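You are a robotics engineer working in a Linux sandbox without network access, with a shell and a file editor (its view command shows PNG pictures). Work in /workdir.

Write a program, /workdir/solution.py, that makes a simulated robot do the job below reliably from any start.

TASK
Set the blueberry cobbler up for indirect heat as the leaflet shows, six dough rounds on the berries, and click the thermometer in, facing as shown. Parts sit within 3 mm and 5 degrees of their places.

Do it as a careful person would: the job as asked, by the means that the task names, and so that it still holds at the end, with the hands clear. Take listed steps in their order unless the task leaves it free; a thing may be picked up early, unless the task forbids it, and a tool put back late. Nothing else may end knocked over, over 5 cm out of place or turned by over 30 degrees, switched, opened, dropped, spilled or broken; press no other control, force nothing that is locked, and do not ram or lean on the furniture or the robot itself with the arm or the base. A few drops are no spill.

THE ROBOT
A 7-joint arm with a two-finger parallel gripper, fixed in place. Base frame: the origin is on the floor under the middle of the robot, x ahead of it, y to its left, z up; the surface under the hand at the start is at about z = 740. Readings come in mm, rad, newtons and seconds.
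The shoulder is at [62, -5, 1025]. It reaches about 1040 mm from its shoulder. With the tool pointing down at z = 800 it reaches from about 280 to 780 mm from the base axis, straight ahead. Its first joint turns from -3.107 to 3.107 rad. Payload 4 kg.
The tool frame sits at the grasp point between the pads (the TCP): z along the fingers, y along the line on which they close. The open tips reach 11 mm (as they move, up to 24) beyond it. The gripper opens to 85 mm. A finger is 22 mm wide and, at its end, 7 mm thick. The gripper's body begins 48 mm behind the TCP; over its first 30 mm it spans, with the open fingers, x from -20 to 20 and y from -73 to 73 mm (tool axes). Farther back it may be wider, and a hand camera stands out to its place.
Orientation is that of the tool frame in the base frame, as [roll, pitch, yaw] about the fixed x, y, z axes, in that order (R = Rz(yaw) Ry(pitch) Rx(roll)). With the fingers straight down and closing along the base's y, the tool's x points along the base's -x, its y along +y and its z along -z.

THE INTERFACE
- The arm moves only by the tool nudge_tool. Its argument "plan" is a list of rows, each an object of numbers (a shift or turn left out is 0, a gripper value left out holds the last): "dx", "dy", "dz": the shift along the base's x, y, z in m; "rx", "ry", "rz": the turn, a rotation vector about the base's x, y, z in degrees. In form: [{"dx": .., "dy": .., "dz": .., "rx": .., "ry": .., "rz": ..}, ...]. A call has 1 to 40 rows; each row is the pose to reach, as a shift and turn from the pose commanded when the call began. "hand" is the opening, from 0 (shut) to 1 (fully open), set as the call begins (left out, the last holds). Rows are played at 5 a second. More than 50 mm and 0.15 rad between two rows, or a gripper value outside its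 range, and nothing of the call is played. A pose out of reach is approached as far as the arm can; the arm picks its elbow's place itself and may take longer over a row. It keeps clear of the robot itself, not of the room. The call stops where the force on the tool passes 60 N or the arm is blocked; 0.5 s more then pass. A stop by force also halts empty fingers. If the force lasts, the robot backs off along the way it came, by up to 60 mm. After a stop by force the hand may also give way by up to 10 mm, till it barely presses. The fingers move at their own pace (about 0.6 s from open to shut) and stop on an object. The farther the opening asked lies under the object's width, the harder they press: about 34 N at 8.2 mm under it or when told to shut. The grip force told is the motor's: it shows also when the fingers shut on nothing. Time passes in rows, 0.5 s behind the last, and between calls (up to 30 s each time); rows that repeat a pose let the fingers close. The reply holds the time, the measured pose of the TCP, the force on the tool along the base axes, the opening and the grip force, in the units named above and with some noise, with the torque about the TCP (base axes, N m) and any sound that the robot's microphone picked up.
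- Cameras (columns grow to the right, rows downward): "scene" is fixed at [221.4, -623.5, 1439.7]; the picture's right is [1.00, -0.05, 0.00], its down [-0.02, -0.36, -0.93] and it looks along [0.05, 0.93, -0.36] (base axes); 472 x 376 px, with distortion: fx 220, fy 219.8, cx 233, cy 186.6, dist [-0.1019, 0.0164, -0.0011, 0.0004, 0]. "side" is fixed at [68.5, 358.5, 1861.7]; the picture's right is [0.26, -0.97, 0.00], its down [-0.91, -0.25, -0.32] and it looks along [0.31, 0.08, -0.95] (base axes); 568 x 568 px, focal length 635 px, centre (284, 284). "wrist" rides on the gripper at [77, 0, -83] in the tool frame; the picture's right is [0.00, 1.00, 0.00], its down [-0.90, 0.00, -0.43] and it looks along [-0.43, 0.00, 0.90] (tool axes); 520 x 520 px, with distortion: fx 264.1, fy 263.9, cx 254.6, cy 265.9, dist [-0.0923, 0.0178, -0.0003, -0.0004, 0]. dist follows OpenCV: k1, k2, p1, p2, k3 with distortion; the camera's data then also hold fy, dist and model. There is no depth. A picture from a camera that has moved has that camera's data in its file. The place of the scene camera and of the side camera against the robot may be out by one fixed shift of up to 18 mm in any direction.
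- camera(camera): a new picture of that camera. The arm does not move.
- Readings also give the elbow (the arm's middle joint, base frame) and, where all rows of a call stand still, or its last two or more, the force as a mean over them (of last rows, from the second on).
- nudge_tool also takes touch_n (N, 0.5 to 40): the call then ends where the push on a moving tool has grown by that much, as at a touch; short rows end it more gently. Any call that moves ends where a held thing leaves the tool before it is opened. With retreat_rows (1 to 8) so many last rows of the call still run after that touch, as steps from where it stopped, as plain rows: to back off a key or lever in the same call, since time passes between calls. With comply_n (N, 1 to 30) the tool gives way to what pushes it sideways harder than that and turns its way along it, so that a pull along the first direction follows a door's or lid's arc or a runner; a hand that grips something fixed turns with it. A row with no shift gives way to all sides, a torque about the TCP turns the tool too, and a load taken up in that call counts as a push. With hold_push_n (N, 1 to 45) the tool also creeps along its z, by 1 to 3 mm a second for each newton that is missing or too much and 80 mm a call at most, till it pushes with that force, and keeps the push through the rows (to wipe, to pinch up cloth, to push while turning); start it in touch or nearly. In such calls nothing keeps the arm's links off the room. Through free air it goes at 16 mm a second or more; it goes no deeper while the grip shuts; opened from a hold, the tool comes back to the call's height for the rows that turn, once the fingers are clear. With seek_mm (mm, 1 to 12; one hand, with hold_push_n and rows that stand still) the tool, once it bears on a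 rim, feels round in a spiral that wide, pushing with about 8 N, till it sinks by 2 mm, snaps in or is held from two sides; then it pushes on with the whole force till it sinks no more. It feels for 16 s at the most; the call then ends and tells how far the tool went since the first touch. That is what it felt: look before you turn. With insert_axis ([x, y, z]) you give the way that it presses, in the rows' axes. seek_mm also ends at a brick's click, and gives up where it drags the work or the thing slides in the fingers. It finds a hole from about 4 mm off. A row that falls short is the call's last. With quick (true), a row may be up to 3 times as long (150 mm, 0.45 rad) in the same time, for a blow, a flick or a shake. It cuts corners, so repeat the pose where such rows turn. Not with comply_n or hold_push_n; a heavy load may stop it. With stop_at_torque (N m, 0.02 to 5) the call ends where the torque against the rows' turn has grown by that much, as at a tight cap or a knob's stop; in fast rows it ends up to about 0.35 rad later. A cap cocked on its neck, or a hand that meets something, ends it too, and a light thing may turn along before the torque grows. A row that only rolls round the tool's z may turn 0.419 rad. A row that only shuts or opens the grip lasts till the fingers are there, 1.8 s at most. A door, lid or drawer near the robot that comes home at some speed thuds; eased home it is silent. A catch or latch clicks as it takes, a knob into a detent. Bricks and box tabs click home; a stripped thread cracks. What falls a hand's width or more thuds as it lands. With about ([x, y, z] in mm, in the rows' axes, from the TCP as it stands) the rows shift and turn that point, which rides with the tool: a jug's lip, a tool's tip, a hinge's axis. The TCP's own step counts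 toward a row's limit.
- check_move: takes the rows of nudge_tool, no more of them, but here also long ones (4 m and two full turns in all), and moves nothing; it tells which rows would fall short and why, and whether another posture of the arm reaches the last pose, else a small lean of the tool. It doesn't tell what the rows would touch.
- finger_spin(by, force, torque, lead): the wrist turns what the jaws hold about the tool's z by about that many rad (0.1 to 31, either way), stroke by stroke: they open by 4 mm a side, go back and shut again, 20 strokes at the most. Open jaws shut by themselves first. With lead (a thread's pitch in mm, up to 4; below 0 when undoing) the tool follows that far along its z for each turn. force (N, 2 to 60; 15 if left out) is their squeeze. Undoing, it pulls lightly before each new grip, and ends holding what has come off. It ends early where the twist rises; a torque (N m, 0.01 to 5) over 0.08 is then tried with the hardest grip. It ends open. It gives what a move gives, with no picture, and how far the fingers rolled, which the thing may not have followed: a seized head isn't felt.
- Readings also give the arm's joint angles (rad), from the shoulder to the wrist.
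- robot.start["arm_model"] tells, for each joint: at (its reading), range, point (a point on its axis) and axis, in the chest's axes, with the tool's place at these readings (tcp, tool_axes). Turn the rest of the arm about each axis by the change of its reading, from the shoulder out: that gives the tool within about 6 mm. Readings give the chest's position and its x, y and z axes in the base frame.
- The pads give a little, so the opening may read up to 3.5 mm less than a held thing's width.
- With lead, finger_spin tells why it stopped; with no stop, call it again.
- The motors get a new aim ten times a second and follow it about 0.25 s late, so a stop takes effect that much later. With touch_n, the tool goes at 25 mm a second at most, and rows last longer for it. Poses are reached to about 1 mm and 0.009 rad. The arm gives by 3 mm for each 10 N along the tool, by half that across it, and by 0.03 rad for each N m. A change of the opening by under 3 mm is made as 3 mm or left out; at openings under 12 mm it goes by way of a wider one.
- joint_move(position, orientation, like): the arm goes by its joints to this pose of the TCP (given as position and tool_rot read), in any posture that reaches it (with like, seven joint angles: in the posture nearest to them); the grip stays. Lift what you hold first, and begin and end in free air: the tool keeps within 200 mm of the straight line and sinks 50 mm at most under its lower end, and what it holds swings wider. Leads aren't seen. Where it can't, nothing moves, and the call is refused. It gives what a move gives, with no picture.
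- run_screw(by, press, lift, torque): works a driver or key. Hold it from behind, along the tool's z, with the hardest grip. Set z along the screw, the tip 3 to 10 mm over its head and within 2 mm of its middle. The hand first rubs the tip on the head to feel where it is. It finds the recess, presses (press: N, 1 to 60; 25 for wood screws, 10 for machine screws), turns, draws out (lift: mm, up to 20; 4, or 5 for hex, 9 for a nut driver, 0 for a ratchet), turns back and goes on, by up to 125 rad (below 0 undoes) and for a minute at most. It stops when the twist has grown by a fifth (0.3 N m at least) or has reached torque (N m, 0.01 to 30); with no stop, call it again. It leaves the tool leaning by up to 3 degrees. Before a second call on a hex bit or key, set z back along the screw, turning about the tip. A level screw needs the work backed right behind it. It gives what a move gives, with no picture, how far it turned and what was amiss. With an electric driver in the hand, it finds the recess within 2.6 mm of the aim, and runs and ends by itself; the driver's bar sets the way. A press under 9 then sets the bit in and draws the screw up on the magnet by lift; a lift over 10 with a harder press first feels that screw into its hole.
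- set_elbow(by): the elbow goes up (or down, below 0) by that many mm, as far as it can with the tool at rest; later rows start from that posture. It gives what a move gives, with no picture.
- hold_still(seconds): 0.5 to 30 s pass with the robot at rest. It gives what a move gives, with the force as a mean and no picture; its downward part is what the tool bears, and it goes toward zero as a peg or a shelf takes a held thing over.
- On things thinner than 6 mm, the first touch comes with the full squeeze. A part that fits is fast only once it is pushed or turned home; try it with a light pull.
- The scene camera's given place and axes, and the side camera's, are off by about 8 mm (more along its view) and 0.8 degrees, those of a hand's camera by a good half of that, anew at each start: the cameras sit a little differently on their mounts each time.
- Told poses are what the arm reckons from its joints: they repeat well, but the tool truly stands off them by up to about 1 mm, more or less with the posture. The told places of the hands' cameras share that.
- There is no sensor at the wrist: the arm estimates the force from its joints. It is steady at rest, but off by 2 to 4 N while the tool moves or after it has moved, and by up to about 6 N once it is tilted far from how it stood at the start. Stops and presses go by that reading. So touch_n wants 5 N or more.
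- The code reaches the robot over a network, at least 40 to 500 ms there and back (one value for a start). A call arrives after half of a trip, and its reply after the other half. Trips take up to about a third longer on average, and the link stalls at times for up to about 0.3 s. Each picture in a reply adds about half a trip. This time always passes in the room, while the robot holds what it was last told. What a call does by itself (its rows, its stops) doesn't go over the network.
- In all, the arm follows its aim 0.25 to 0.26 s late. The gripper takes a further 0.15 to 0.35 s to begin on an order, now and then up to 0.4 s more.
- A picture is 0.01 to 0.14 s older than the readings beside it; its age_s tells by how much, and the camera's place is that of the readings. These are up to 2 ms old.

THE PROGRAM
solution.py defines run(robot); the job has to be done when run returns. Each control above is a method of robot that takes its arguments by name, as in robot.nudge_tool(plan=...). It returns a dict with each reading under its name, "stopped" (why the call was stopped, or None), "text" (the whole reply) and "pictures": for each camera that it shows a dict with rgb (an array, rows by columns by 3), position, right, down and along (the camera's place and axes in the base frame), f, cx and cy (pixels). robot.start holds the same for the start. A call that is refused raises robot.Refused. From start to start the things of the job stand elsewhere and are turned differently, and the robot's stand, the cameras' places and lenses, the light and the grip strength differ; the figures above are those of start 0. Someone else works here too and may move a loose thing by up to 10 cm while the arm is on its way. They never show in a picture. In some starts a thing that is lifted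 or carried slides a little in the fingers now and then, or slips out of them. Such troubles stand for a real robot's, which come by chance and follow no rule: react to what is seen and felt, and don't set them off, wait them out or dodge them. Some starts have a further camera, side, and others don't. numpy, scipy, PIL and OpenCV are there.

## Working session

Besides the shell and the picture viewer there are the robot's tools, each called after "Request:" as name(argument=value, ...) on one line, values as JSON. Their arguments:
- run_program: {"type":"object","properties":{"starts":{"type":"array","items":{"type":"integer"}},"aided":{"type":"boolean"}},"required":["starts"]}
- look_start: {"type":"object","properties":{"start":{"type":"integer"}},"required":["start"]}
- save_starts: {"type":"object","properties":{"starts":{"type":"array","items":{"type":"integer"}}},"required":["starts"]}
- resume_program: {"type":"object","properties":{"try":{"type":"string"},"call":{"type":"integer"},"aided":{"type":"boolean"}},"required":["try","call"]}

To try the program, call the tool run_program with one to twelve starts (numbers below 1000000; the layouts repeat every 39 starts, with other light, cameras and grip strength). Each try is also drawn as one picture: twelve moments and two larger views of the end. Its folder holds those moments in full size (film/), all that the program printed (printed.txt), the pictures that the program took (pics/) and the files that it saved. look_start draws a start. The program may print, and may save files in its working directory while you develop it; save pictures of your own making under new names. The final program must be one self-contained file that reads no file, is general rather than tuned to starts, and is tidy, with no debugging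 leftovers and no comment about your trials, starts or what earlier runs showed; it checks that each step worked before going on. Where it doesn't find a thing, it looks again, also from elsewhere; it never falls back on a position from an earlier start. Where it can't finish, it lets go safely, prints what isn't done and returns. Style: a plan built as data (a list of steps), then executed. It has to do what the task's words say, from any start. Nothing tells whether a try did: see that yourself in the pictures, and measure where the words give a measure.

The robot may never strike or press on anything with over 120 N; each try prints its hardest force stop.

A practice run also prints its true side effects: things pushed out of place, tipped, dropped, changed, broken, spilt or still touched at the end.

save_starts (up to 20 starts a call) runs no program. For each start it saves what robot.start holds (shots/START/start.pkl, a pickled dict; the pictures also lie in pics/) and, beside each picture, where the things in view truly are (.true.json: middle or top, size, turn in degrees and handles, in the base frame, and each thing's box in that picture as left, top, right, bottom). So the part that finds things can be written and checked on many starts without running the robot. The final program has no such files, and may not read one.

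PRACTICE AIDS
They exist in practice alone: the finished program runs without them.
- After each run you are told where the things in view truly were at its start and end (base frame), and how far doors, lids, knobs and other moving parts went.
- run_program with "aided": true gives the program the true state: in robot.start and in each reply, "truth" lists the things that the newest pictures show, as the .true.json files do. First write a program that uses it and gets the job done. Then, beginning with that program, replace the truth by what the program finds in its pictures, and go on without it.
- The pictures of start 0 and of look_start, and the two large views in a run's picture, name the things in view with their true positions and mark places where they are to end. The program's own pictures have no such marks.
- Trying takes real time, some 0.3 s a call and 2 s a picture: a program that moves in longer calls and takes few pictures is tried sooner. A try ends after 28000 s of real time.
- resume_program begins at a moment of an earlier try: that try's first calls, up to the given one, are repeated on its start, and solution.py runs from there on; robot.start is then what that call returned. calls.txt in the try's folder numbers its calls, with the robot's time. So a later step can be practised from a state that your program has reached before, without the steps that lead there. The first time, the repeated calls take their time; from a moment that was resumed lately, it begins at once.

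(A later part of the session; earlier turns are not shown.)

View /workdir/runs/002_start1/pics/000_side.png

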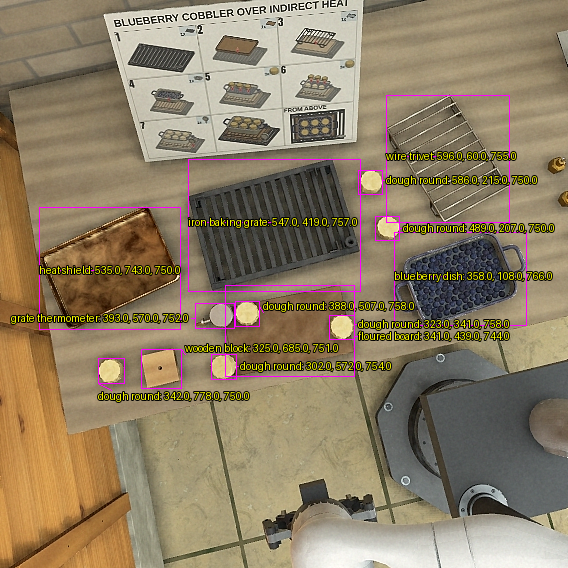

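View /workdir/runs/002_start1/pics/000_scene.png

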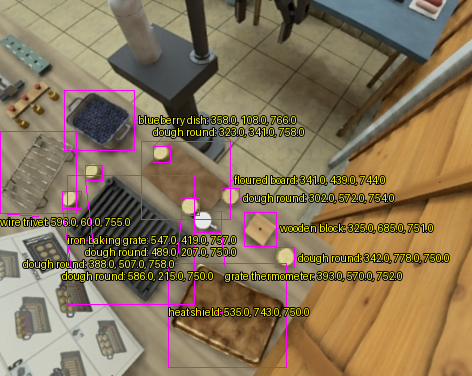

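View /workdir/runs/002_start1/pics/000_wrist.png

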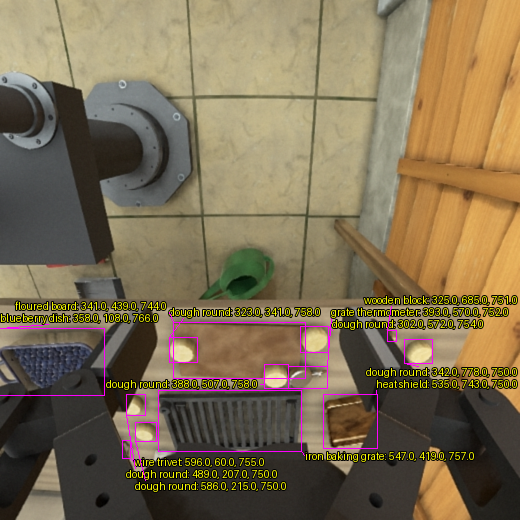

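```bash
cd /workdir; mkdir -p dev; cat > dev/survey.py <<'E'
import json,pickle,glob,numpy as np
def truth(s):
    T={}
    for f in glob.glob(f'shots/{s}/pics/*.true.json'):
        for t in json.load(open(f))['things']:
            T[(t['name'],tuple(t['centre']))]=t
    return sorted(T.values(),key=lambda t:t['name'])
if __name__=='__main__':
  for s in range(39):
    d=pickle.load(open(f'shots/{s}/start.pkl','rb'))
    print('==',s,d['position'],d['tool_rot'],'chest',d['chest position'],list(d['pictures']))
    for t in truth(s):
        print('   ',t['name'][:12],[int(x) for x in t['centre']],[int(x) for x in t['size']],int(t['yaw']),t['tilt'],[int(x) for x in t['foot_top_z']],end=';')
    print()
E
python3 dev/survey.py | head -c 29000
```

```text
== 0 [463.5, 284.1, 1051.1] [-3.141, 0.0, 3.141] chest [-0.1, -0.1, 1024.7] ['scene', 'wrist', 'side']
    blueberry di [369, 182, 766] [255, 130, 52] -77 0 [740, 792];    dough round [288, 606, 758] [44, 44, 20] 1 0 [748, 768];    dough round [308, 491, 758] [44, 44, 20] -68 0 [748, 768];    dough round [307, 415, 758] [44, 44, 20] -45 0 [748, 768];    dough round [388, 617, 755] [44, 44, 20] 38 16 [737, 773];    dough round [382, 491, 758] [44, 44, 20] 1 0 [748, 768];    dough round [381, 415, 758] [44, 44, 20] 24 0 [748, 768];    floured boar [345, 491, 744] [230, 130, 8] -91 0 [740, 748];    grate thermo [289, 696, 748] [46, 16, 77] -92 91 [739, 756];    heat shield [521, 812, 750] [230, 160, 20] 176 0 [740, 760];    iron baking  [545, 508, 757] [292, 192, 34] -91 0 [740, 774];    leaflet [772, 498, 873] [420, 193, 265] -93 0 [740, 1005];    wire trivet [638, 142, 755] [219, 149, 30] -156 0 [740, 770];
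== 1 [65.3, 463.7, 1026.0] [3.142, 0.0, 3.142] chest [0.0, 0.1, 1024.7] ['scene', 'wrist', 'side']
    blueberry di [358, 108, 766] [255, 130, 52] -84 0 [740, 792];    dough round [302, 572, 754] [44, 44, 20] 134 13 [738, 771];    dough round [489, 207, 750] [44, 44, 20] -22 0 [740, 760];    dough round [323, 341, 758] [44, 44, 20] 121 0 [748, 768];    dough round [342, 778, 750] [44, 44, 20] 153 0 [740, 760];    dough round [388, 507, 758] [44, 44, 20] -54 0 [748, 768];    dough round [586, 215, 750] [44, 44, 20] -46 0 [740, 760];    floured boar [341, 439, 744] [230, 130, 8] -92 0 [740, 748];    grate thermo [393, 570, 752] [46, 16, 77] 6 80 [737, 767];    heat shield [535, 743, 750] [230, 160, 20] 102 0 [740, 760];    iron baking  [547, 419, 757] [292, 192, 34] -88 0 [740, 774];    wire trivet [596, 60, 755] [219, 149, 30] 16 0 [740, 770];    wooden block [325, 685, 751] [60, 60, 22] -90 0 [740, 762];
== 2 [7.2, 459.8, 1044.6] [3.141, 0.0, -3.141] chest [0.1, -0.1, 1024.8] ['scene', 'wrist', 'side']
    blueberry di [315, 121, 766] [255, 130, 52] -76 0 [740, 792];    dough round [245, 613, 750] [44, 44, 20] 101 0 [740, 760];    dough round [228, 446, 758] [44, 44, 20] 12 0 [748, 768];    dough round [250, 365, 758] [44, 44, 20] -44 0 [748, 768];    dough round [321, 509, 758] [44, 44, 20] 98 0 [748, 768];    dough round [324, 441, 758] [44, 44, 20] 2 0 [748, 768];    dough round [327, 318, 756] [44, 44, 20] 55 19 [737, 775];    floured boar [287, 441, 744] [230, 130, 8] -90 0 [740, 748];    grate thermo [288, 808, 748] [46, 16, 77] 145 91 [739, 756];    heat shield [477, 698, 750] [230, 160, 20] 0 0 [740, 760];    iron baking  [497, 439, 757] [292, 192, 34] -92 0 [740, 774];    wire trivet [508, 102, 755] [219, 149, 30] -86 0 [740, 770];
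== 3 [519.4, -157.3, 1013.6] [3.141, -0.002, -3.141] chest [0.0, -0.2, 1024.8] ['scene', 'wrist', 'side']
    blueberry di [204, -243, 766] [255, 130, 52] 174 0 [740, 792];    dough round [588, -182, 756] [44, 44, 20] -6 20 [739, 774];    dough round [481, -210, 758] [44, 44, 20] -160 0 [748, 768];    dough round [389, -185, 758] [44, 44, 20] -49 0 [748, 768];    dough round [598, -281, 757] [44, 44, 20] 90 21 [739, 774];    dough round [468, -293, 758] [44, 44, 20] 88 0 [748, 768];    dough round [401, -280, 758] [44, 44, 20] -68 0 [748, 768];    floured boar [479, -247, 744] [230, 130, 8] 177 0 [740, 748];    grate thermo [841, -329, 767] [46, 16, 77] 105 125 [735, 798];    heat shield [763, -410, 750] [230, 160, 20] -86 0 [740, 760];    iron baking  [452, -446, 757] [292, 192, 34] 177 0 [740, 774];    wire trivet [146, -566, 755] [219, 149, 30] -121 0 [740, 770];    wooden block [735, -225, 751] [60, 60, 22] -180 0 [740, 762];
== 4 [215.6, 405.8, 1075.3] [3.141, 0.0, 3.141] chest [-0.1, 0.0, 1024.8] ['scene', 'wrist', 'side']
    blueberry di [488, -134, 766] [255, 130, 52] -94 0 [740, 792];    dough round [451, 314, 758] [44, 44, 20] 25 0 [748, 768];    dough round [425, 232, 757] [44, 44, 20] 168 25 [738, 777];    dough round [438, 86, 757] [44, 44, 20] 72 22 [737, 777];    dough round [511, 71, 754] [44, 44, 20] 156 12 [738, 770];    dough round [530, 205, 758] [44, 44, 20] 2 0 [748, 768];    dough round [443, 160, 758] [44, 44, 20] 16 0 [748, 768];    grate thermo [456, 552, 748] [46, 16, 77] -92 91 [739, 756];    heat shield [659, 466, 750] [230, 160, 20] 96 0 [740, 760];    iron baking  [691, 158, 757] [292, 192, 34] -91 0 [740, 774];    wire trivet [792, -160, 755] [219, 149, 30] -102 0 [740, 770];    wooden block [475, 435, 751] [60, 60, 22] -90 0 [740, 762];
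== 5 [225.5, 400.6, 997.4] [3.138, 0.002, -3.141] chest [-0.1, -0.0, 1024.7] ['scene', 'wrist', 'side']
    blueberry di [323, 117, 766] [255, 130, 52] -88 0 [740, 792];    dough round [223, 486, 757] [44, 44, 20] 109 22 [737, 777];    dough round [239, 412, 758] [44, 44, 20] 126 0 [748, 768];    dough round [323, 413, 758] [44, 44, 20] -1 0 [748, 768];    dough round [222, 325, 757] [44, 44, 20] -144 21 [736, 777];    dough round [298, 563, 750] [44, 44, 20] -160 0 [740, 760];    dough round [333, 312, 758] [44, 44, 20] 13 0 [748, 768];    floured boar [293, 405, 744] [230, 130, 8] -90 0 [740, 748];    grate thermo [217, 558, 748] [46, 16, 77] 39 91 [739, 756];    heat shield [461, 666, 750] [230, 160, 20] -2 0 [740, 760];    iron baking  [505, 402, 757] [292, 192, 34] -90 0 [740, 774];    wire trivet [522, 55, 755] [219, 149, 30] -92 0 [740, 770];    wooden block [275, 635, 751] [60, 60, 22] -90 0 [740, 762];
== 6 [422.7, 180.7, 1076.5] [3.141, 0.0, -3.142] chest [0.1, -0.0, 1024.7] ['scene', 'wrist', 'side']
    blueberry di [249, -244, 766] [255, 130, 52] -144 0 [740, 792];    dough round [562, 117, 756] [44, 44, 20] -41 18 [738, 773];    dough round [478, 54, 758] [44, 44, 20] 49 0 [748, 768];    dough round [413, 16, 758] [44, 44, 20] -99 0 [748, 768];    dough round [576, 26, 758] [44, 44, 20] -71 0 [748, 768];    dough round [517, -22, 758] [44, 44, 20] -48 0 [748, 768];    dough round [478, -73, 758] [44, 44, 20] 24 0 [748, 768];    floured boar [494, 6, 744] [230, 130, 8] -140 0 [740, 748];    grate thermo [766, 267, 748] [46, 16, 77] 38 91 [739, 756];    heat shield [770, 66, 750] [230, 160, 20] -44 0 [740, 760];    iron baking  [612, -138, 757] [292, 192, 34] -135 0 [740, 774];    wire trivet [510, -484, 755] [219, 149, 30] 133 0 [740, 770];    wooden block [644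, 184, 751] [60, 60, 22] -135 0 [740, 762];
== 7 [465.3, -280.9, 1039.0] [-3.141, 0.0, 3.142] chest [-0.1, -0.1, 1024.8] ['scene', 'wrist', 'side']
    blueberry di [56, -242, 766] [255, 130, 52] 178 0 [740, 792];    dough round [458, -185, 758] [44, 44, 20] -151 0 [748, 768];    dough round [764, -229, 750] [44, 44, 20] -87 0 [740, 760];    dough round [300, -179, 756] [44, 44, 20] 105 19 [738, 774];    dough round [498, -285, 758] [44, 44, 20] -149 0 [748, 768];    dough round [406, -286, 758] [44, 44, 20] -87 0 [748, 768];    dough round [312, -255, 758] [44, 44, 20] -63 0 [748, 768];    floured boar [405, -249, 744] [230, 130, 8] -179 0 [740, 748];    grate thermo [573, -197, 748] [46, 16, 77] -174 91 [739, 756];    heat shield [653, -387, 750] [230, 160, 20] -89 0 [740, 760];    iron baking  [385, -430, 757] [292, 192, 34] -180 0 [740, 774];    wire trivet [40, -568, 755] [219, 149, 30] 59 0 [740, 770];    wooden block [635, -225, 751] [60, 60, 22] -180 0 [740, 762];
== 8 [143.0, 440.7, 1032.9] [-3.141, 0.0, -3.14] chest [0.1, 0.1, 1025.0] ['scene', 'wrist', 'side']
    blueberry di [368, 150, 766] [255, 130, 52] -87 0 [740, 792];    dough round [311, 513, 758] [44, 44, 20] -142 0 [748, 768];    dough round [397, 416, 758] [44, 44, 20] 27 0 [748, 768];    dough round [307, 330, 758] [44, 44, 20] 75 0 [748, 768];    dough round [398, 495, 758] [44, 44, 20] -20 0 [748, 768];    dough round [325, 814, 750] [44, 44, 20] 112 0 [740, 760];    dough round [401, 344, 758] [44, 44, 20] 26 0 [748, 768];    floured boar [362, 419, 744] [230, 130, 8] -89 0 [740, 748];    grate thermo [381, 551, 753] [46, 16, 77] -175 99 [738, 767];    heat shield [528, 754, 750] [230, 160, 20] -171 0 [740, 760];    iron baking  [545, 455, 757] [292, 192, 34] -91 0 [740, 774];    wire trivet [583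, 100, 755] [219, 149, 30] -72 0 [740, 770];    wooden block [325, 685, 751] [60, 60, 22] -90 0 [740, 762];
== 9 [459.8, -15.9, 1051.2] [-3.141, 0.002, 3.141] chest [-0.1, -0.0, 1024.8] ['scene', 'wrist', 'side']
    blueberry di [442, 42, 766] [255, 130, 52] 75 0 [740, 792];    dough round [405, 568, 750] [44, 44, 20] 140 0 [740, 760];    dough round [356, 405, 758] [44, 44, 20] -67 0 [748, 768];    dough round [324, 322, 757] [44, 44, 20] 13 23 [738, 777];    dough round [430, 481, 758] [44, 44, 20] -21 0 [748, 768];    dough round [430, 405, 758] [44, 44, 20] 2 0 [748, 768];    dough round [420, 238, 750] [44, 44, 20] -30 0 [740, 760];    gas valve [445, -200, 764] [26, 30, 48] -90 0 [740, 788];    gas valve [515, -200, 764] [26, 30, 48] -73 0 [740, 788];    gas valve [585, -200, 764] [26, 30, 48] -56 0 [740, 788];    grate thermo [503, 732, 748] [46, 16, 77] -19 91 [739, 756];    heat shield [603, 690, 750] [230, 160, 20] 84 0 [740, 760];    iron baking  [587, 384, 757] [292, 192, 34] -85 0 [740, 774];    sealing wash [457, -285, 762] [23, 22, 4] -90 0 [760, 764];    sealing wash [515, -285, 762] [23, 22, 4] -90 0 [760, 764];    wire trivet [651, 12, 755] [219, 149, 30] -95 0 [740, 770];
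== 10 [274.7, 368.2, 1086.6] [3.142, 0.0, -3.14] chest [0.0, -0.0, 1024.7] ['scene', 'wrist', 'side']
    blueberry di [383, 81, 766] [255, 130, 52] 85 0 [740, 792];    dough round [290, 376, 758] [44, 44, 20] -76 0 [748, 768];    dough round [348, 764, 750] [44, 44, 20] 37 0 [740, 760];    dough round [279, 294, 754] [44, 44, 20] 154 12 [738, 770];    dough round [381, 497, 758] [44, 44, 20] -103 0 [748, 768];    dough round [372, 600, 750] [44, 44, 20] 10 0 [740, 760];    dough round [371, 353, 758] [44, 44, 20] 26 0 [748, 768];    floured boar [333, 429, 744] [230, 130, 8] -89 0 [740, 748];    grate thermo [242, 680, 747] [46, 16, 77] 81 90 [739, 755];    heat shield [565, 739, 750] [230, 160, 20] 14 0 [740, 760];    iron baking  [530, 435, 757] [292, 192, 34] -90 0 [740, 774];    wire trivet [550, 143, 755] [219, 149, 30] -90 0 [740, 770];
== 11 [390.2, -251.7, 1019.4] [3.142, 0.0, 3.141] chest [0.1, 0.2, 1024.7] ['scene', 'wrist', 'side']
    blueberry di [281, -269, 766] [255, 130, 52] -173 0 [740, 792];    dough round [710, -207, 758] [44, 44, 20] 115 0 [748, 768];    dough round [605, -217, 758] [44, 44, 20] -156 0 [748, 768];    dough round [491, -194, 758] [44, 44, 20] 32 0 [748, 768];    dough round [682, -289, 758] [44, 44, 20] -110 0 [748, 768];    dough round [606, -291, 758] [44, 44, 20] -87 0 [748, 768];    dough round [530, -292, 758] [44, 44, 20] -64 0 [748, 768];    floured boar [605, -254, 744] [230, 130, 8] -179 0 [740, 748];    grate thermo [794, -185, 748] [46, 16, 77] -78 91 [739, 756];    heat shield [894, -420, 750] [230, 160, 20] 0 0 [740, 760];    iron baking  [593, -449, 757] [292, 192, 34] -179 0 [740, 774];    wire trivet [240, -530, 755] [219, 149, 30] -85 0 [740, 770];
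== 12 [335.9, 314.3, 1003.2] [3.14, 0.002, -3.142] chest [-0.1, 0.1, 1024.8] ['scene', 'wrist', 'side']
    blueberry di [296, 110, 766] [255, 130, 52] -94 0 [740, 792];    dough round [256, 481, 758] [44, 44, 20] -90 0 [748, 768];    dough round [256, 405, 758] [44, 44, 20] -67 0 [748, 768];    dough round [253, 300, 758] [44, 44, 20] 45 0 [748, 768];    dough round [338, 484, 758] [44, 44, 20] -49 0 [748, 768];    dough round [265, 560, 750] [44, 44, 20] 74 0 [740, 760];    dough round [335, 309, 758] [44, 44, 20] 136 0 [748, 768];    floured boar [293, 405, 744] [230, 130, 8] -90 0 [740, 748];    grate thermo [262, 744, 748] [46, 16, 77] 151 91 [739, 756];    heat shield [489, 725, 750] [230, 160, 20] 13 0 [740, 760];    iron baking  [497, 362, 757] [292, 192, 34] -93 0 [740, 774];    leaflet [720, 385, 873] [420, 193, 265] -92 0 [740, 1005];    wire trivet [599, -5, 755] [219, 149, 30] -89 0 [740, 770];    wooden block [275, 635, 751] [60, 60, 22] -90 0 [740, 762];
== 13 [189.6, -419.0, 1054.9] [-3.14, 0.002, -3.141] chest [-0.1, 0.0, 1024.9] ['scene', 'wrist', 'side']
    blueberry di [201, -260, 766] [255, 130, 52] 178 0 [740, 792];    dough round [646, -198, 758] [44, 44, 20] -60 0 [748, 768];    dough round [626, -276, 758] [44, 44, 20] 67 0 [748, 768];    dough round [542, -170, 756] [44, 44, 20] 73 18 [738, 774];    dough round [378, -268, 750] [44, 44, 20] 96 0 [740, 760];    dough round [716, -199, 750] [44, 44, 20] -81 0 [740, 760];    dough round [555, -279, 758] [44, 44, 20] -157 0 [748, 768];    gas valve [-50, -435, 764] [26, 30, 48] -146 0 [740, 788];    gas valve [-50, -365, 764] [26, 30, 48] -163 0 [740, 788];    gas valve [-50, -295, 764] [26, 30, 48] 180 0 [740, 788];    grate thermo [876, -224, 748] [46, 16, 77] -117 91 [739, 756];    heat shield [845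, -406, 750] [230, 160, 20] 99 0 [740, 760];    iron baking  [539, -450, 757] [292, 192, 34] 177 0 [740, 774];    wire trivet [148, -507, 755] [219, 149, 30] -112 0 [740, 770];
== 14 [473.0, 30.5, 1059.2] [-3.141, -0.002, -3.141] chest [0.1, -0.0, 1024.8] ['scene', 'wrist', 'side']
    blueberry di [85, -257, 766] [255, 130, 52] 179 0 [740, 792];    dough round [517, -166, 755] [44, 44, 20] 103 15 [738, 772];    dough round [378, -184, 758] [44, 44, 20] -75 0 [748, 768];    dough round [310, -188, 758] [44, 44, 20] 91 0 [748, 768];    dough round [525, -258, 757] [44, 44, 20] -102 22 [738, 776];    dough round [405, -280, 758] [44, 44, 20] -88 0 [748, 768];    dough round [278, -264, 755] [44, 44, 20] 63 16 [737, 773];    floured boar [405, -243, 744] [230, 130, 8] 180 0 [740, 748];    grate thermo [773, -206, 748] [46, 16, 77] -56 91 [739, 756];    heat shield [692, -422, 750] [230, 160, 20] -73 0 [740, 760];    iron baking  [357, -444, 757] [292, 192, 34] 177 0 [740, 774];    wire trivet [19, -502, 755] [219, 149, 30] -71 0 [740, 770];
== 15 [307.4, -342.2, 1036.4] [-3.141, 0.0, -3.142] chest [-0.2, -0.1, 1024.8] ['scene', 'wrist', 'side']
    blueberry di [130, -229, 766] [255, 130, 52] 179 0 [740, 792];    dough round [514, -202, 758] [44, 44, 20] -178 0 [748, 768];    dough round [408, -192, 758] [44, 44, 20] -56 0 [748, 768];    dough round [306, -181, 754] [44, 44, 20] 155 13 [738, 771];    dough round [517, -287, 758] [44, 44, 20] -178 0 [748, 768];    dough round [440, -279, 758] [44, 44, 20] -86 0 [748, 768];    dough round [321, -281, 757] [44, 44, 20] -49 22 [736, 778];    floured boar [439, -242, 744] [230, 130, 8] -178 0 [740, 748];    grate thermo [608, -242, 748] [46, 16, 77] 155 91 [739, 756];    heat shield [723, -450, 750] [230, 160, 20] -95 0 [740, 760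];    iron baking  [452, -446, 757] [292, 192, 34] -178 0 [740, 774];    leaflet [495, -688, 873] [420, 193, 265] 180 0 [740, 1005];    wire trivet [43, -476, 755] [219, 149, 30] -18 0 [740, 770];
== 16 [491.4, -39.8, 1033.9] [3.141, 0.002, 3.138] chest [0.1, 0.0, 1024.8] ['scene', 'wrist', 'side']
    blueberry di [368, -149, 766] [255, 130, 52] -126 0 [740, 792];    dough round [647, 287, 750] [44, 44, 20] -62 0 [740, 760];    dough round [572, 149, 758] [44, 44, 20] 51 0 [748, 768];    dough round [526, 77, 758] [44, 44, 20] -91 0 [748, 768];    dough round [707, 179, 755] [44, 44, 20] -134 16 [739, 771];    dough round [632, 76, 758] [44, 44, 20] -45 0 [748, 768];    dough round [548, -16, 756] [44, 44, 20] -125 18 [738, 773];    floured boar [607, 102, 744] [230, 130, 8] -137 0 [740, 748];    grate thermo [844, 354, 748] [46, 16, 77] -126 91 [739, 756];    heat shield [933, 139, 750] [230, 160, 20] -136 0 [740, 760];    iron baking  [709, -54, 757] [292, 192, 34] -135 0 [740, 774];    wire trivet [488, -369, 755] [219, 149, 30] -95 0 [740, 770];
== 17 [498.6, -102.5, 1029.2] [3.141, 0.0, -3.14] chest [0.1, -0.2, 1024.7] ['scene', 'wrist', 'side']
    blueberry di [138, -270, 766] [255, 130, 52] -174 0 [740, 792];    dough round [528, -215, 758] [44, 44, 20] 177 0 [748, 768];    dough round [433, -188, 758] [44, 44, 20] -85 0 [748, 768];    dough round [341, -180, 758] [44, 44, 20] -100 0 [748, 768];    dough round [524, -289, 758] [44, 44, 20] -114 0 [748, 768];    dough round [414, -275, 758] [44, 44, 20] -100 0 [748, 768];    dough round [340, -291, 758] [44, 44, 20] 16 0 [748, 768];    floured boar [450, -247, 744] [230, 130, 8] 177 0 [740, 748];    grate thermo [590, -191, 752] [46, 16, 77] -77 81 [737, 766];    heat shield [726, -448, 750] [230, 160, 20] 77 0 [740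, 760];    iron baking  [452, -440, 757] [292, 192, 34] 176 0 [740, 774];    wire trivet [70, -608, 755] [219, 149, 30] -161 0 [740, 770];    wooden block [685, -225, 751] [60, 60, 22] -180 0 [740, 762];
== 18 [311.2, 338.4, 1091.7] [-3.142, 0.0, -3.14] chest [0.1, -0.0, 1024.8] ['scene', 'wrist', 'side']
    blueberry di [348, 174, 766] [255, 130, 52] -85 0 [740, 792];    dough round [271, 595, 756] [44, 44, 20] -93 19 [739, 773];    dough round [274, 460, 757] [44, 44, 20] -145 23 [736, 778];    dough round [274, 364, 750] [44, 44, 20] -62 0 [740, 760];    dough round [347, 837, 750] [44, 44, 20] 62 0 [740, 760];    dough round [392, 583, 758] [44, 44, 20] -58 0 [748, 768];    dough round [391, 418, 758] [44, 44, 20] -70 0 [748, 768];    floured boar [343, 505, 744] [230, 130, 8] -90 0 [740, 748];    grate thermo [350, 675, 748] [46, 16, 77] 66 91 [739, 756];    heat shield [528, 781, 750] [230, 160, 20] -176 0 [740, 760];    iron baking  [540, 480, 757] [292, 192, 34] -88 0 [740, 774];    wire trivet [561, 186, 755] [219, 149, 30] 180 0 [740, 770];
== 19 [459.6, 0.2, 1087.1] [-3.142, 0.0, -3.14] chest [-0.2, 0.1, 1024.9] ['scene', 'wrist', 'side']
    blueberry di [394, 175, 766] [255, 130, 52] -94 0 [740, 792];    dough round [345, 608, 757] [44, 44, 20] -53 23 [736, 778];    dough round [344, 489, 758] [44, 44, 20] -67 0 [748, 768];    dough round [342, 349, 750] [44, 44, 20] 81 0 [740, 760];    dough round [418, 565, 758] [44, 44, 20] -21 0 [748, 768];    dough round [418, 489, 758] [44, 44, 20] 2 0 [748, 768];    dough round [586, 253, 750] [44, 44, 20] -32 0 [740, 760];    gas valve [445, -100, 764] [26, 30, 48] -90 0 [740, 788];    gas valve [515, -100, 764] [26, 30, 48] -73 0 [740, 788];    gas valve [585, -100, 764] [26, 30, 48] -56 0 [740, 788];    grate thermo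 [337, 696, 748] [46, 16, 77] 5 91 [739, 756];    heat shield [557, 781, 750] [230, 160, 20] 17 0 [740, 760];    iron baking  [579, 496, 757] [292, 192, 34] -93 0 [740, 774];    sealing wash [457, -185, 762] [23, 22, 4] -90 0 [760, 764];    sealing wash [515, -185, 762] [23, 22, 4] -90 0 [760, 764];    wire trivet [679, 86, 755] [219, 149, 30] -178 0 [740, 770];
== 20 [482.5, 88.2, 1040.0] [3.141, 0.0, -3.14] chest [0.0, -0.1, 1024.8] ['scene', 'wrist', 'side']
    blueberry di [442, -196, 766] [255, 130, 52] -89 0 [740, 792];    dough round [395, 301, 756] [44, 44, 20] 126 18 [737, 775];    dough round [490, 92, 758] [44, 44, 20] 67 0 [748, 768];    dough round [461, -16, 750] [44, 44, 20] 58 0 [740, 760];    dough round [403, 479, 750] [44, 44, 20] 31 0 [740, 760];    dough round [487, 257, 758] [44, 44, 20] -64 0 [748, 768];    dough round [672, -91, 750] [44, 44, 20] -92 0 [740, 760];    floured boar [447, 173, 744] [230, 130, 8] -95 0 [740, 748];    grate thermo [485, 524, 748] [46, 16, 77] -83 91 [739, 756];    heat shield [659, 434, 750] [230, 160, 20] -80 0 [740, 760];    iron baking  [640, 135, 757] [292, 192, 34] -92 0 [740, 774];    wire trivet [721, -280, 755] [219, 149, 30] -87 0 [740, 770];    wooden block [425, 385, 751] [60, 60, 22] -90 0 [740, 762];
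== 21 [515.2, -173.0, 989.2] [-3.142, 0.0, 3.141] chest [-0.0, -0.1, 1024.7] ['scene', 'wrist', 'side']
    blueberry di [386, -136, 766] [255, 130, 52] 48 0 [740, 792];    dough round [664, 248, 756] [44, 44, 20] 69 18 [737, 774];    dough round [588, 151, 758] [44, 44, 20] -112 0 [748, 768];    dough round [485, 81, 756] [44, 44, 20] 165 20 [737, 776];    dough round [717, 167, 758] [44, 44, 20] 48 0 [748, 768];    dough round [640, 98, 758] [44, 44, 20] -43 0 [748, 768];    dough round [586, 45, 758] [44, 44, 20] -20 0 [748, 768];    floured boar [614, 124, 744] [230, 130, 8] -135 0 [740, 748];    gas valve [258, -400, 764] [26, 30, 48] -118 0 [740, 788];    gas valve [307, -449, 764] [26, 30, 48] -101 0 [740, 788];    gas valve [209, -350, 764] [26, 30, 48] -135 0 [740, 788];    grate thermo [826, 371, 748] [46, 16, 77] 114 91 [739, 756];    heat shield [973, 144, 750] [230, 160, 20] -55 0 [740, 760];    iron baking  [732, -23, 757] [292, 192, 34] -135 0 [740, 774];    leaflet [812, -266, 873] [420, 193, 265] -138 0 [740, 1005];    wire trivet [491, -272, 755] [219, 149, 30] -140 0 [740, 770];
== 22 [61.8, 455.6, 986.3] [-3.141, 0.0, 3.14] chest [-0.0, 0.0, 1024.7] ['scene', 'wrist', 'side']
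    blueberry di [315, 21, 766] [255, 130, 52] 99 0 [740, 792];    dough round [254, 810, 750] [44, 44, 20] 155 0 [740, 760];    dough round [256, 455, 758] [44, 44, 20] -67 0 [748, 768];    dough round [245, 360, 758] [44, 44, 20] -144 0 [748, 768];    dough round [324, 558, 758] [44, 44, 20] 91 0 [748, 768];    dough round [459, 245, 750] [44, 44, 20] -153 0 [740, 760];    dough round [324, 325, 755] [44, 44, 20] -109 14 [738, 771];    floured boar [293, 455, 744] [230, 130, 8] -90 0 [740, 748];    grate thermo [231, 540, 755] [46, 16, 77] 160 90 [747, 763];    heat shield [448, 744, 750] [230, 160, 20] 7 0 [740, 760];    iron baking  [486, 443, 757] [292, 192, 34] -88 0 [740, 774];    wire trivet [529, 53, 755] [219, 149, 30] -114 0 [740, 770];    wooden block [275, 685, 751] [60, 60, 22] -90 0 [740, 762];
== 23 [459.3, 290.1, 1016.9] [3.14, 0.0, 3.142] chest [0.2, -0.1, 1024.7] ['scene', 'wrist', 'side']
    blueberry di [360, 177, 766] [255, 130, 52] -82 0 [740, 792];    dough round [294, 478, 758] [44, 44, 20] 91 0 [748, 768];    dough round [303, 402, 758] [44, 44, 20] -14 0 [748, 768];    dough round [308, 659, 750] [44, 44, 20] 58 0 [740, 760];    dough round [263, 846, 750] [44, 44, 20] 60 0 [740, 760];    dough round [373, 497, 758] [44, 44, 20] 6 0 [748, 768];    dough round [533, 293, 750] [44, 44, 20] 168 0 [740, 760];    floured boar [336, 494, 744] [230, 130, 8] -86 0 [740, 748];    grate thermo [352, 572, 756] [46, 16, 77] -170 91 [747, 764];    heat shield [517, 791, 750] [230, 160, 20] 18 0 [740, 760];    iron baking  [542, 484, 757] [292, 192, 34] -88 0 [740, 774];    wire trivet [585, 136, 755] [219, 149, 30] -19 0 [740, 770];
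== 24 [224.7, -452.5, 996.5] [-3.141, -0.001, 3.141] chest [-0.1, -0.0, 1024.9] ['scene', 'wrist', 'side']
    blueberry di [77, -296, 766] [255, 130, 52] -3 0 [740, 792];    dough round [426, -257, 758] [44, 44, 20] -2 0 [748, 768];    dough round [527, -268, 758] [44, 44, 20] -18 0 [748, 768];    dough round [372, -193, 754] [44, 44, 20] 80 13 [739, 770];    dough round [836, -249, 750] [44, 44, 20] -47 0 [740, 760];    dough round [347, -282, 750] [44, 44, 20] -174 0 [740, 760];    dough round [653, -261, 750] [44, 44, 20] -55 0 [740, 760];    floured boar [505, -243, 744] [230, 130, 8] 180 0 [740, 748];    gas valve [-100, -435, 764] [26, 30, 48] -146 0 [740, 788];    gas valve [-100, -365, 764] [26, 30, 48] -163 0 [740, 788];    gas valve [-100, -295, 764] [26, 30, 48] 180 0 [740, 788];    grate thermo [758, -172, 748] [46, 16, 77] -99 91 [739, 756];    heat shield [756, -416, 750] [230, 160, 20] 178 0 [740, 760];    iron baking  [473, -433, 757] [292, 192, 34] -178 0 [740, 774];    leaflet [510, -690, 873] [420, 193, 265] -179 0 [740, 1005];    wire trivet [117, -542, 755] [219, 149, 30] -173 0 [740, 770];
== 25 [300.2, -362.6, 988.6] [3.14, 0.0, 3.141] chest [0.0, 0.0, 1024.7] ['scene', 'wrist', 'side']
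    blueberry di [216, -254, 766] [255, 130, 52] 176 0 [740, 792];    dough round [717, -249, 750] [44, 44, 20] 5 0 [740, 760];    dough round [544, -185, 758] [44, 44, 20] 68 0 [748, 768];    dough round [414, -200, 750] [44, 44, 20] -144 0 [740, 760];    dough round [732, -337, 750] [44, 44, 20] -22 0 [740, 760];    dough round [555, -280, 758] [44, 44, 20] -88 0 [748, 768];    dough round [422, -285, 754] [44, 44, 20] -27 13 [738, 770];    floured boar [555, -243, 744] [230, 130, 8] -180 0 [740, 748];    gas valve [-50, -365, 764] [26, 30, 48] -163 0 [740, 788];    gas valve [-50, -295, 764] [26, 30, 48] 180 0 [740, 788];    gas valve [-50, -435, 764] [26, 30, 48] -146 0 [740, 788];    grate thermo [738, -155, 747] [46, 16, 77] -22 90 [739, 755];    heat shield [818, -470, 750] [230, 160, 20] 4 0 [740, 760];    iron baking  [535, -430, 757] [292, 192, 34] -180 0 [740, 774];    leaflet [556, -678, 873] [420, 193, 265] 178 0 [740, 1005];    wire trivet [191, -533, 755] [219, 149, 30] -118 0 [740, 770];
== 26 [458.1, -293.2, 1066.4] [3.141, 0.004, 3.14] chest [-0.0, -0.1, 1024.8] ['scene', 'wrist', 'side']
    blueberry di [212, -273, 766] [255, 130, 52] 175 0 [740, 792];    dough round [686, -176, 755] [44, 44, 20] -11 14 [738, 771];    dough round [555, -171, 757] [44, 44, 20] 60 24 [736, 779];    dough round [406, -289, 750] [44, 44, 20] -14 0 [740, 760];    dough round [655, -271, 758] [44, 44, 20] -110 0 [748, 768];    dough round [558, -258, 758] [44, 44, 20] 48 0 [748, 768];    dough round [481, -295, 758] [44, 44, 20] -169 0 [748, 768];    floured boar [559, -239, 744] [230, 130, 8] -178 0 [740, 748];    grate thermo [886, -229, 748] [46, 16, 77] 139 91 [739, 756];    heat shield [796, -413, 750] [230, 160, 20] -91 0 [740, 760];    iron baking  [535, -430, 757] [292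, 192, 34] -180 0 [740, 774];    wire trivet [190, -642, 755] [219, 149, 30] -69 0 [740, 770];
== 27 [496.9, 84.6, 1066.6] [3.142, 0.0, -3.142] chest [-0.1, 0.0, 1024.7] ['scene', 'wrist', 'side']
    blueberry di [366, 127, 766] [255, 130, 52] -85 0 [740, 792];    dough round [302, 508, 758] [44, 44, 20] -94 0 [748, 768];    dough round [384, 548, 756] [44, 44, 20] -76 20 [738, 775];    dough round [364, 307, 757] [44, 44, 20] 166 21 [738, 775];    dough round [521, 621, 750] [44, 44, 20] 76 0 [740, 760];    dough round [306, 366, 758] [44, 44, 20] -100 0 [748, 768];    dough round [278, 594, 750] [44, 44, 20] 81 0 [740, 760];    gas valve [465, -150, 764] [26, 30, 48] -73 0 [740, 788];    gas valve [535, -150, 764] [26, 30, 48] -56 0 [740, 788];    gas valve [395, -150, 764] [26, 30, 48] -90 0 [740, 788];    grate thermo [322, 449, 756] [46, 16, 77] 34 91 [747, 764];    heat shield [489, 754, 750] [230, 160, 20] -175 0 [740, 760];    iron baking  [530, 435, 757] [292, 192, 34] -90 0 [740, 774];    sealing wash [523, -235, 762] [23, 22, 4] -90 0 [760, 764];    sealing wash [465, -235, 762] [23, 22, 4] -90 0 [760, 764];    wire trivet [550, 143, 755] [219, 149, 30] -90 0 [740, 770];
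== 28 [343.0, -306.4, 1054.2] [-3.141, 0.0, 3.142] chest [-0.1, 0.2, 1024.9] ['scene', 'wrist', 'side']
    blueberry di [206, -321, 766] [255, 130, 52] -164 0 [740, 792];    dough round [675, -225, 757] [44, 44, 20] 107 21 [738, 775];    dough round [577, -220, 756] [44, 44, 20] -66 18 [737, 774];    dough round [479, -256, 758] [44, 44, 20] -134 0 [748, 768];    dough round [631, -330, 758] [44, 44, 20] -111 0 [748, 768];    dough round [555, -330, 758] [44, 44, 20] -88 0 [748, 768];    dough round [486, -342, 758] [44, 44, 20] 110 0 [748, 768];    floured boar [555, -293, 744] [230, 130, 8] 180 0 [740, 748];    grate thermo [902, -266, 748] [46, 16, 77] -46 91 [739, 756];    heat shield [828, -471, 750] [230, 160, 20] -117 0 [740, 760];    iron baking  [528, -498, 757] [292, 192, 34] -178 0 [740, 774];    wire trivet [164, -642, 755] [219, 149, 30] 174 0 [740, 770];
== 29 [361.5, 254.2, 1073.7] [-3.141, 0.0, -3.141] chest [-0.1, -0.0, 1024.7] ['scene', 'wrist', 'side']
    blueberry di [365, 162, 766] [255, 130, 52] -96 0 [740, 792];    dough round [371, 577, 758] [44, 44, 20] -144 0 [748, 768];    dough round [269, 509, 756] [44, 44, 20] 114 18 [737, 774];    dough round [284, 373, 754] [44, 44, 20] -64 13 [738, 771];    dough round [400, 676, 750] [44, 44, 20] 4 0 [740, 760];    dough round [341, 466, 758] [44, 44, 20] 178 0 [748, 768];    dough round [395, 396, 758] [44, 44, 20] 9 0 [748, 768];    floured boar [343, 505, 744] [230, 130, 8] -90 0 [740, 748];    grate thermo [295, 635, 753] [46, 16, 77] 161 99 [739, 767];    heat shield [528, 784, 750] [230, 160, 20] 88 0 [740, 760];    iron baking  [539, 467, 757] [292, 192, 34] -89 0 [740, 774];    wire trivet [664, 91, 755] [219, 149, 30] -151 0 [740, 770];
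== 30 [170.0, -438.5, 1056.3] [3.142, 0.0, 3.141] chest [-0.1, 0.0, 1024.6] ['scene', 'wrist', 'side']
    blueberry di [228, -280, 766] [255, 130, 52] -174 0 [740, 792];    dough round [710, -209, 750] [44, 44, 20] -78 0 [740, 760];    dough round [546, -204, 758] [44, 44, 20] -157 0 [748, 768];    dough round [470, -204, 758] [44, 44, 20] -134 0 [748, 768];    dough round [648, -278, 758] [44, 44, 20] 93 0 [748, 768];    dough round [630, -192, 758] [44, 44, 20] -87 0 [748, 768];    dough round [564, -286, 758] [44, 44, 20] -109 0 [748, 768];    gas valve [-50, -435, 764] [26, 30,
```

```bash
cd /workdir; python3 -c "
from PIL import Image, ImageDraw
import os
for k in range(0,39,12):
    W=Image.new('RGB',(4*480,3*480))
    for i,s in enumerate(range(k,min(k+12,39))):
        p=f'shots/{s}/pics/000_side.png'
        if not os.path.exists(p): p=f'shots/{s}/pics/000_scene.png'
        im=Image.open(p).convert('RGB').resize((480,480)); ImageDraw.Draw(im).text((5,5),str(s),fill='red')
        W.paste(im,(i%4*480,i//4*480))
    W.save(f'dev/sheet{k}.png')
"
```

```text
(no output)
```

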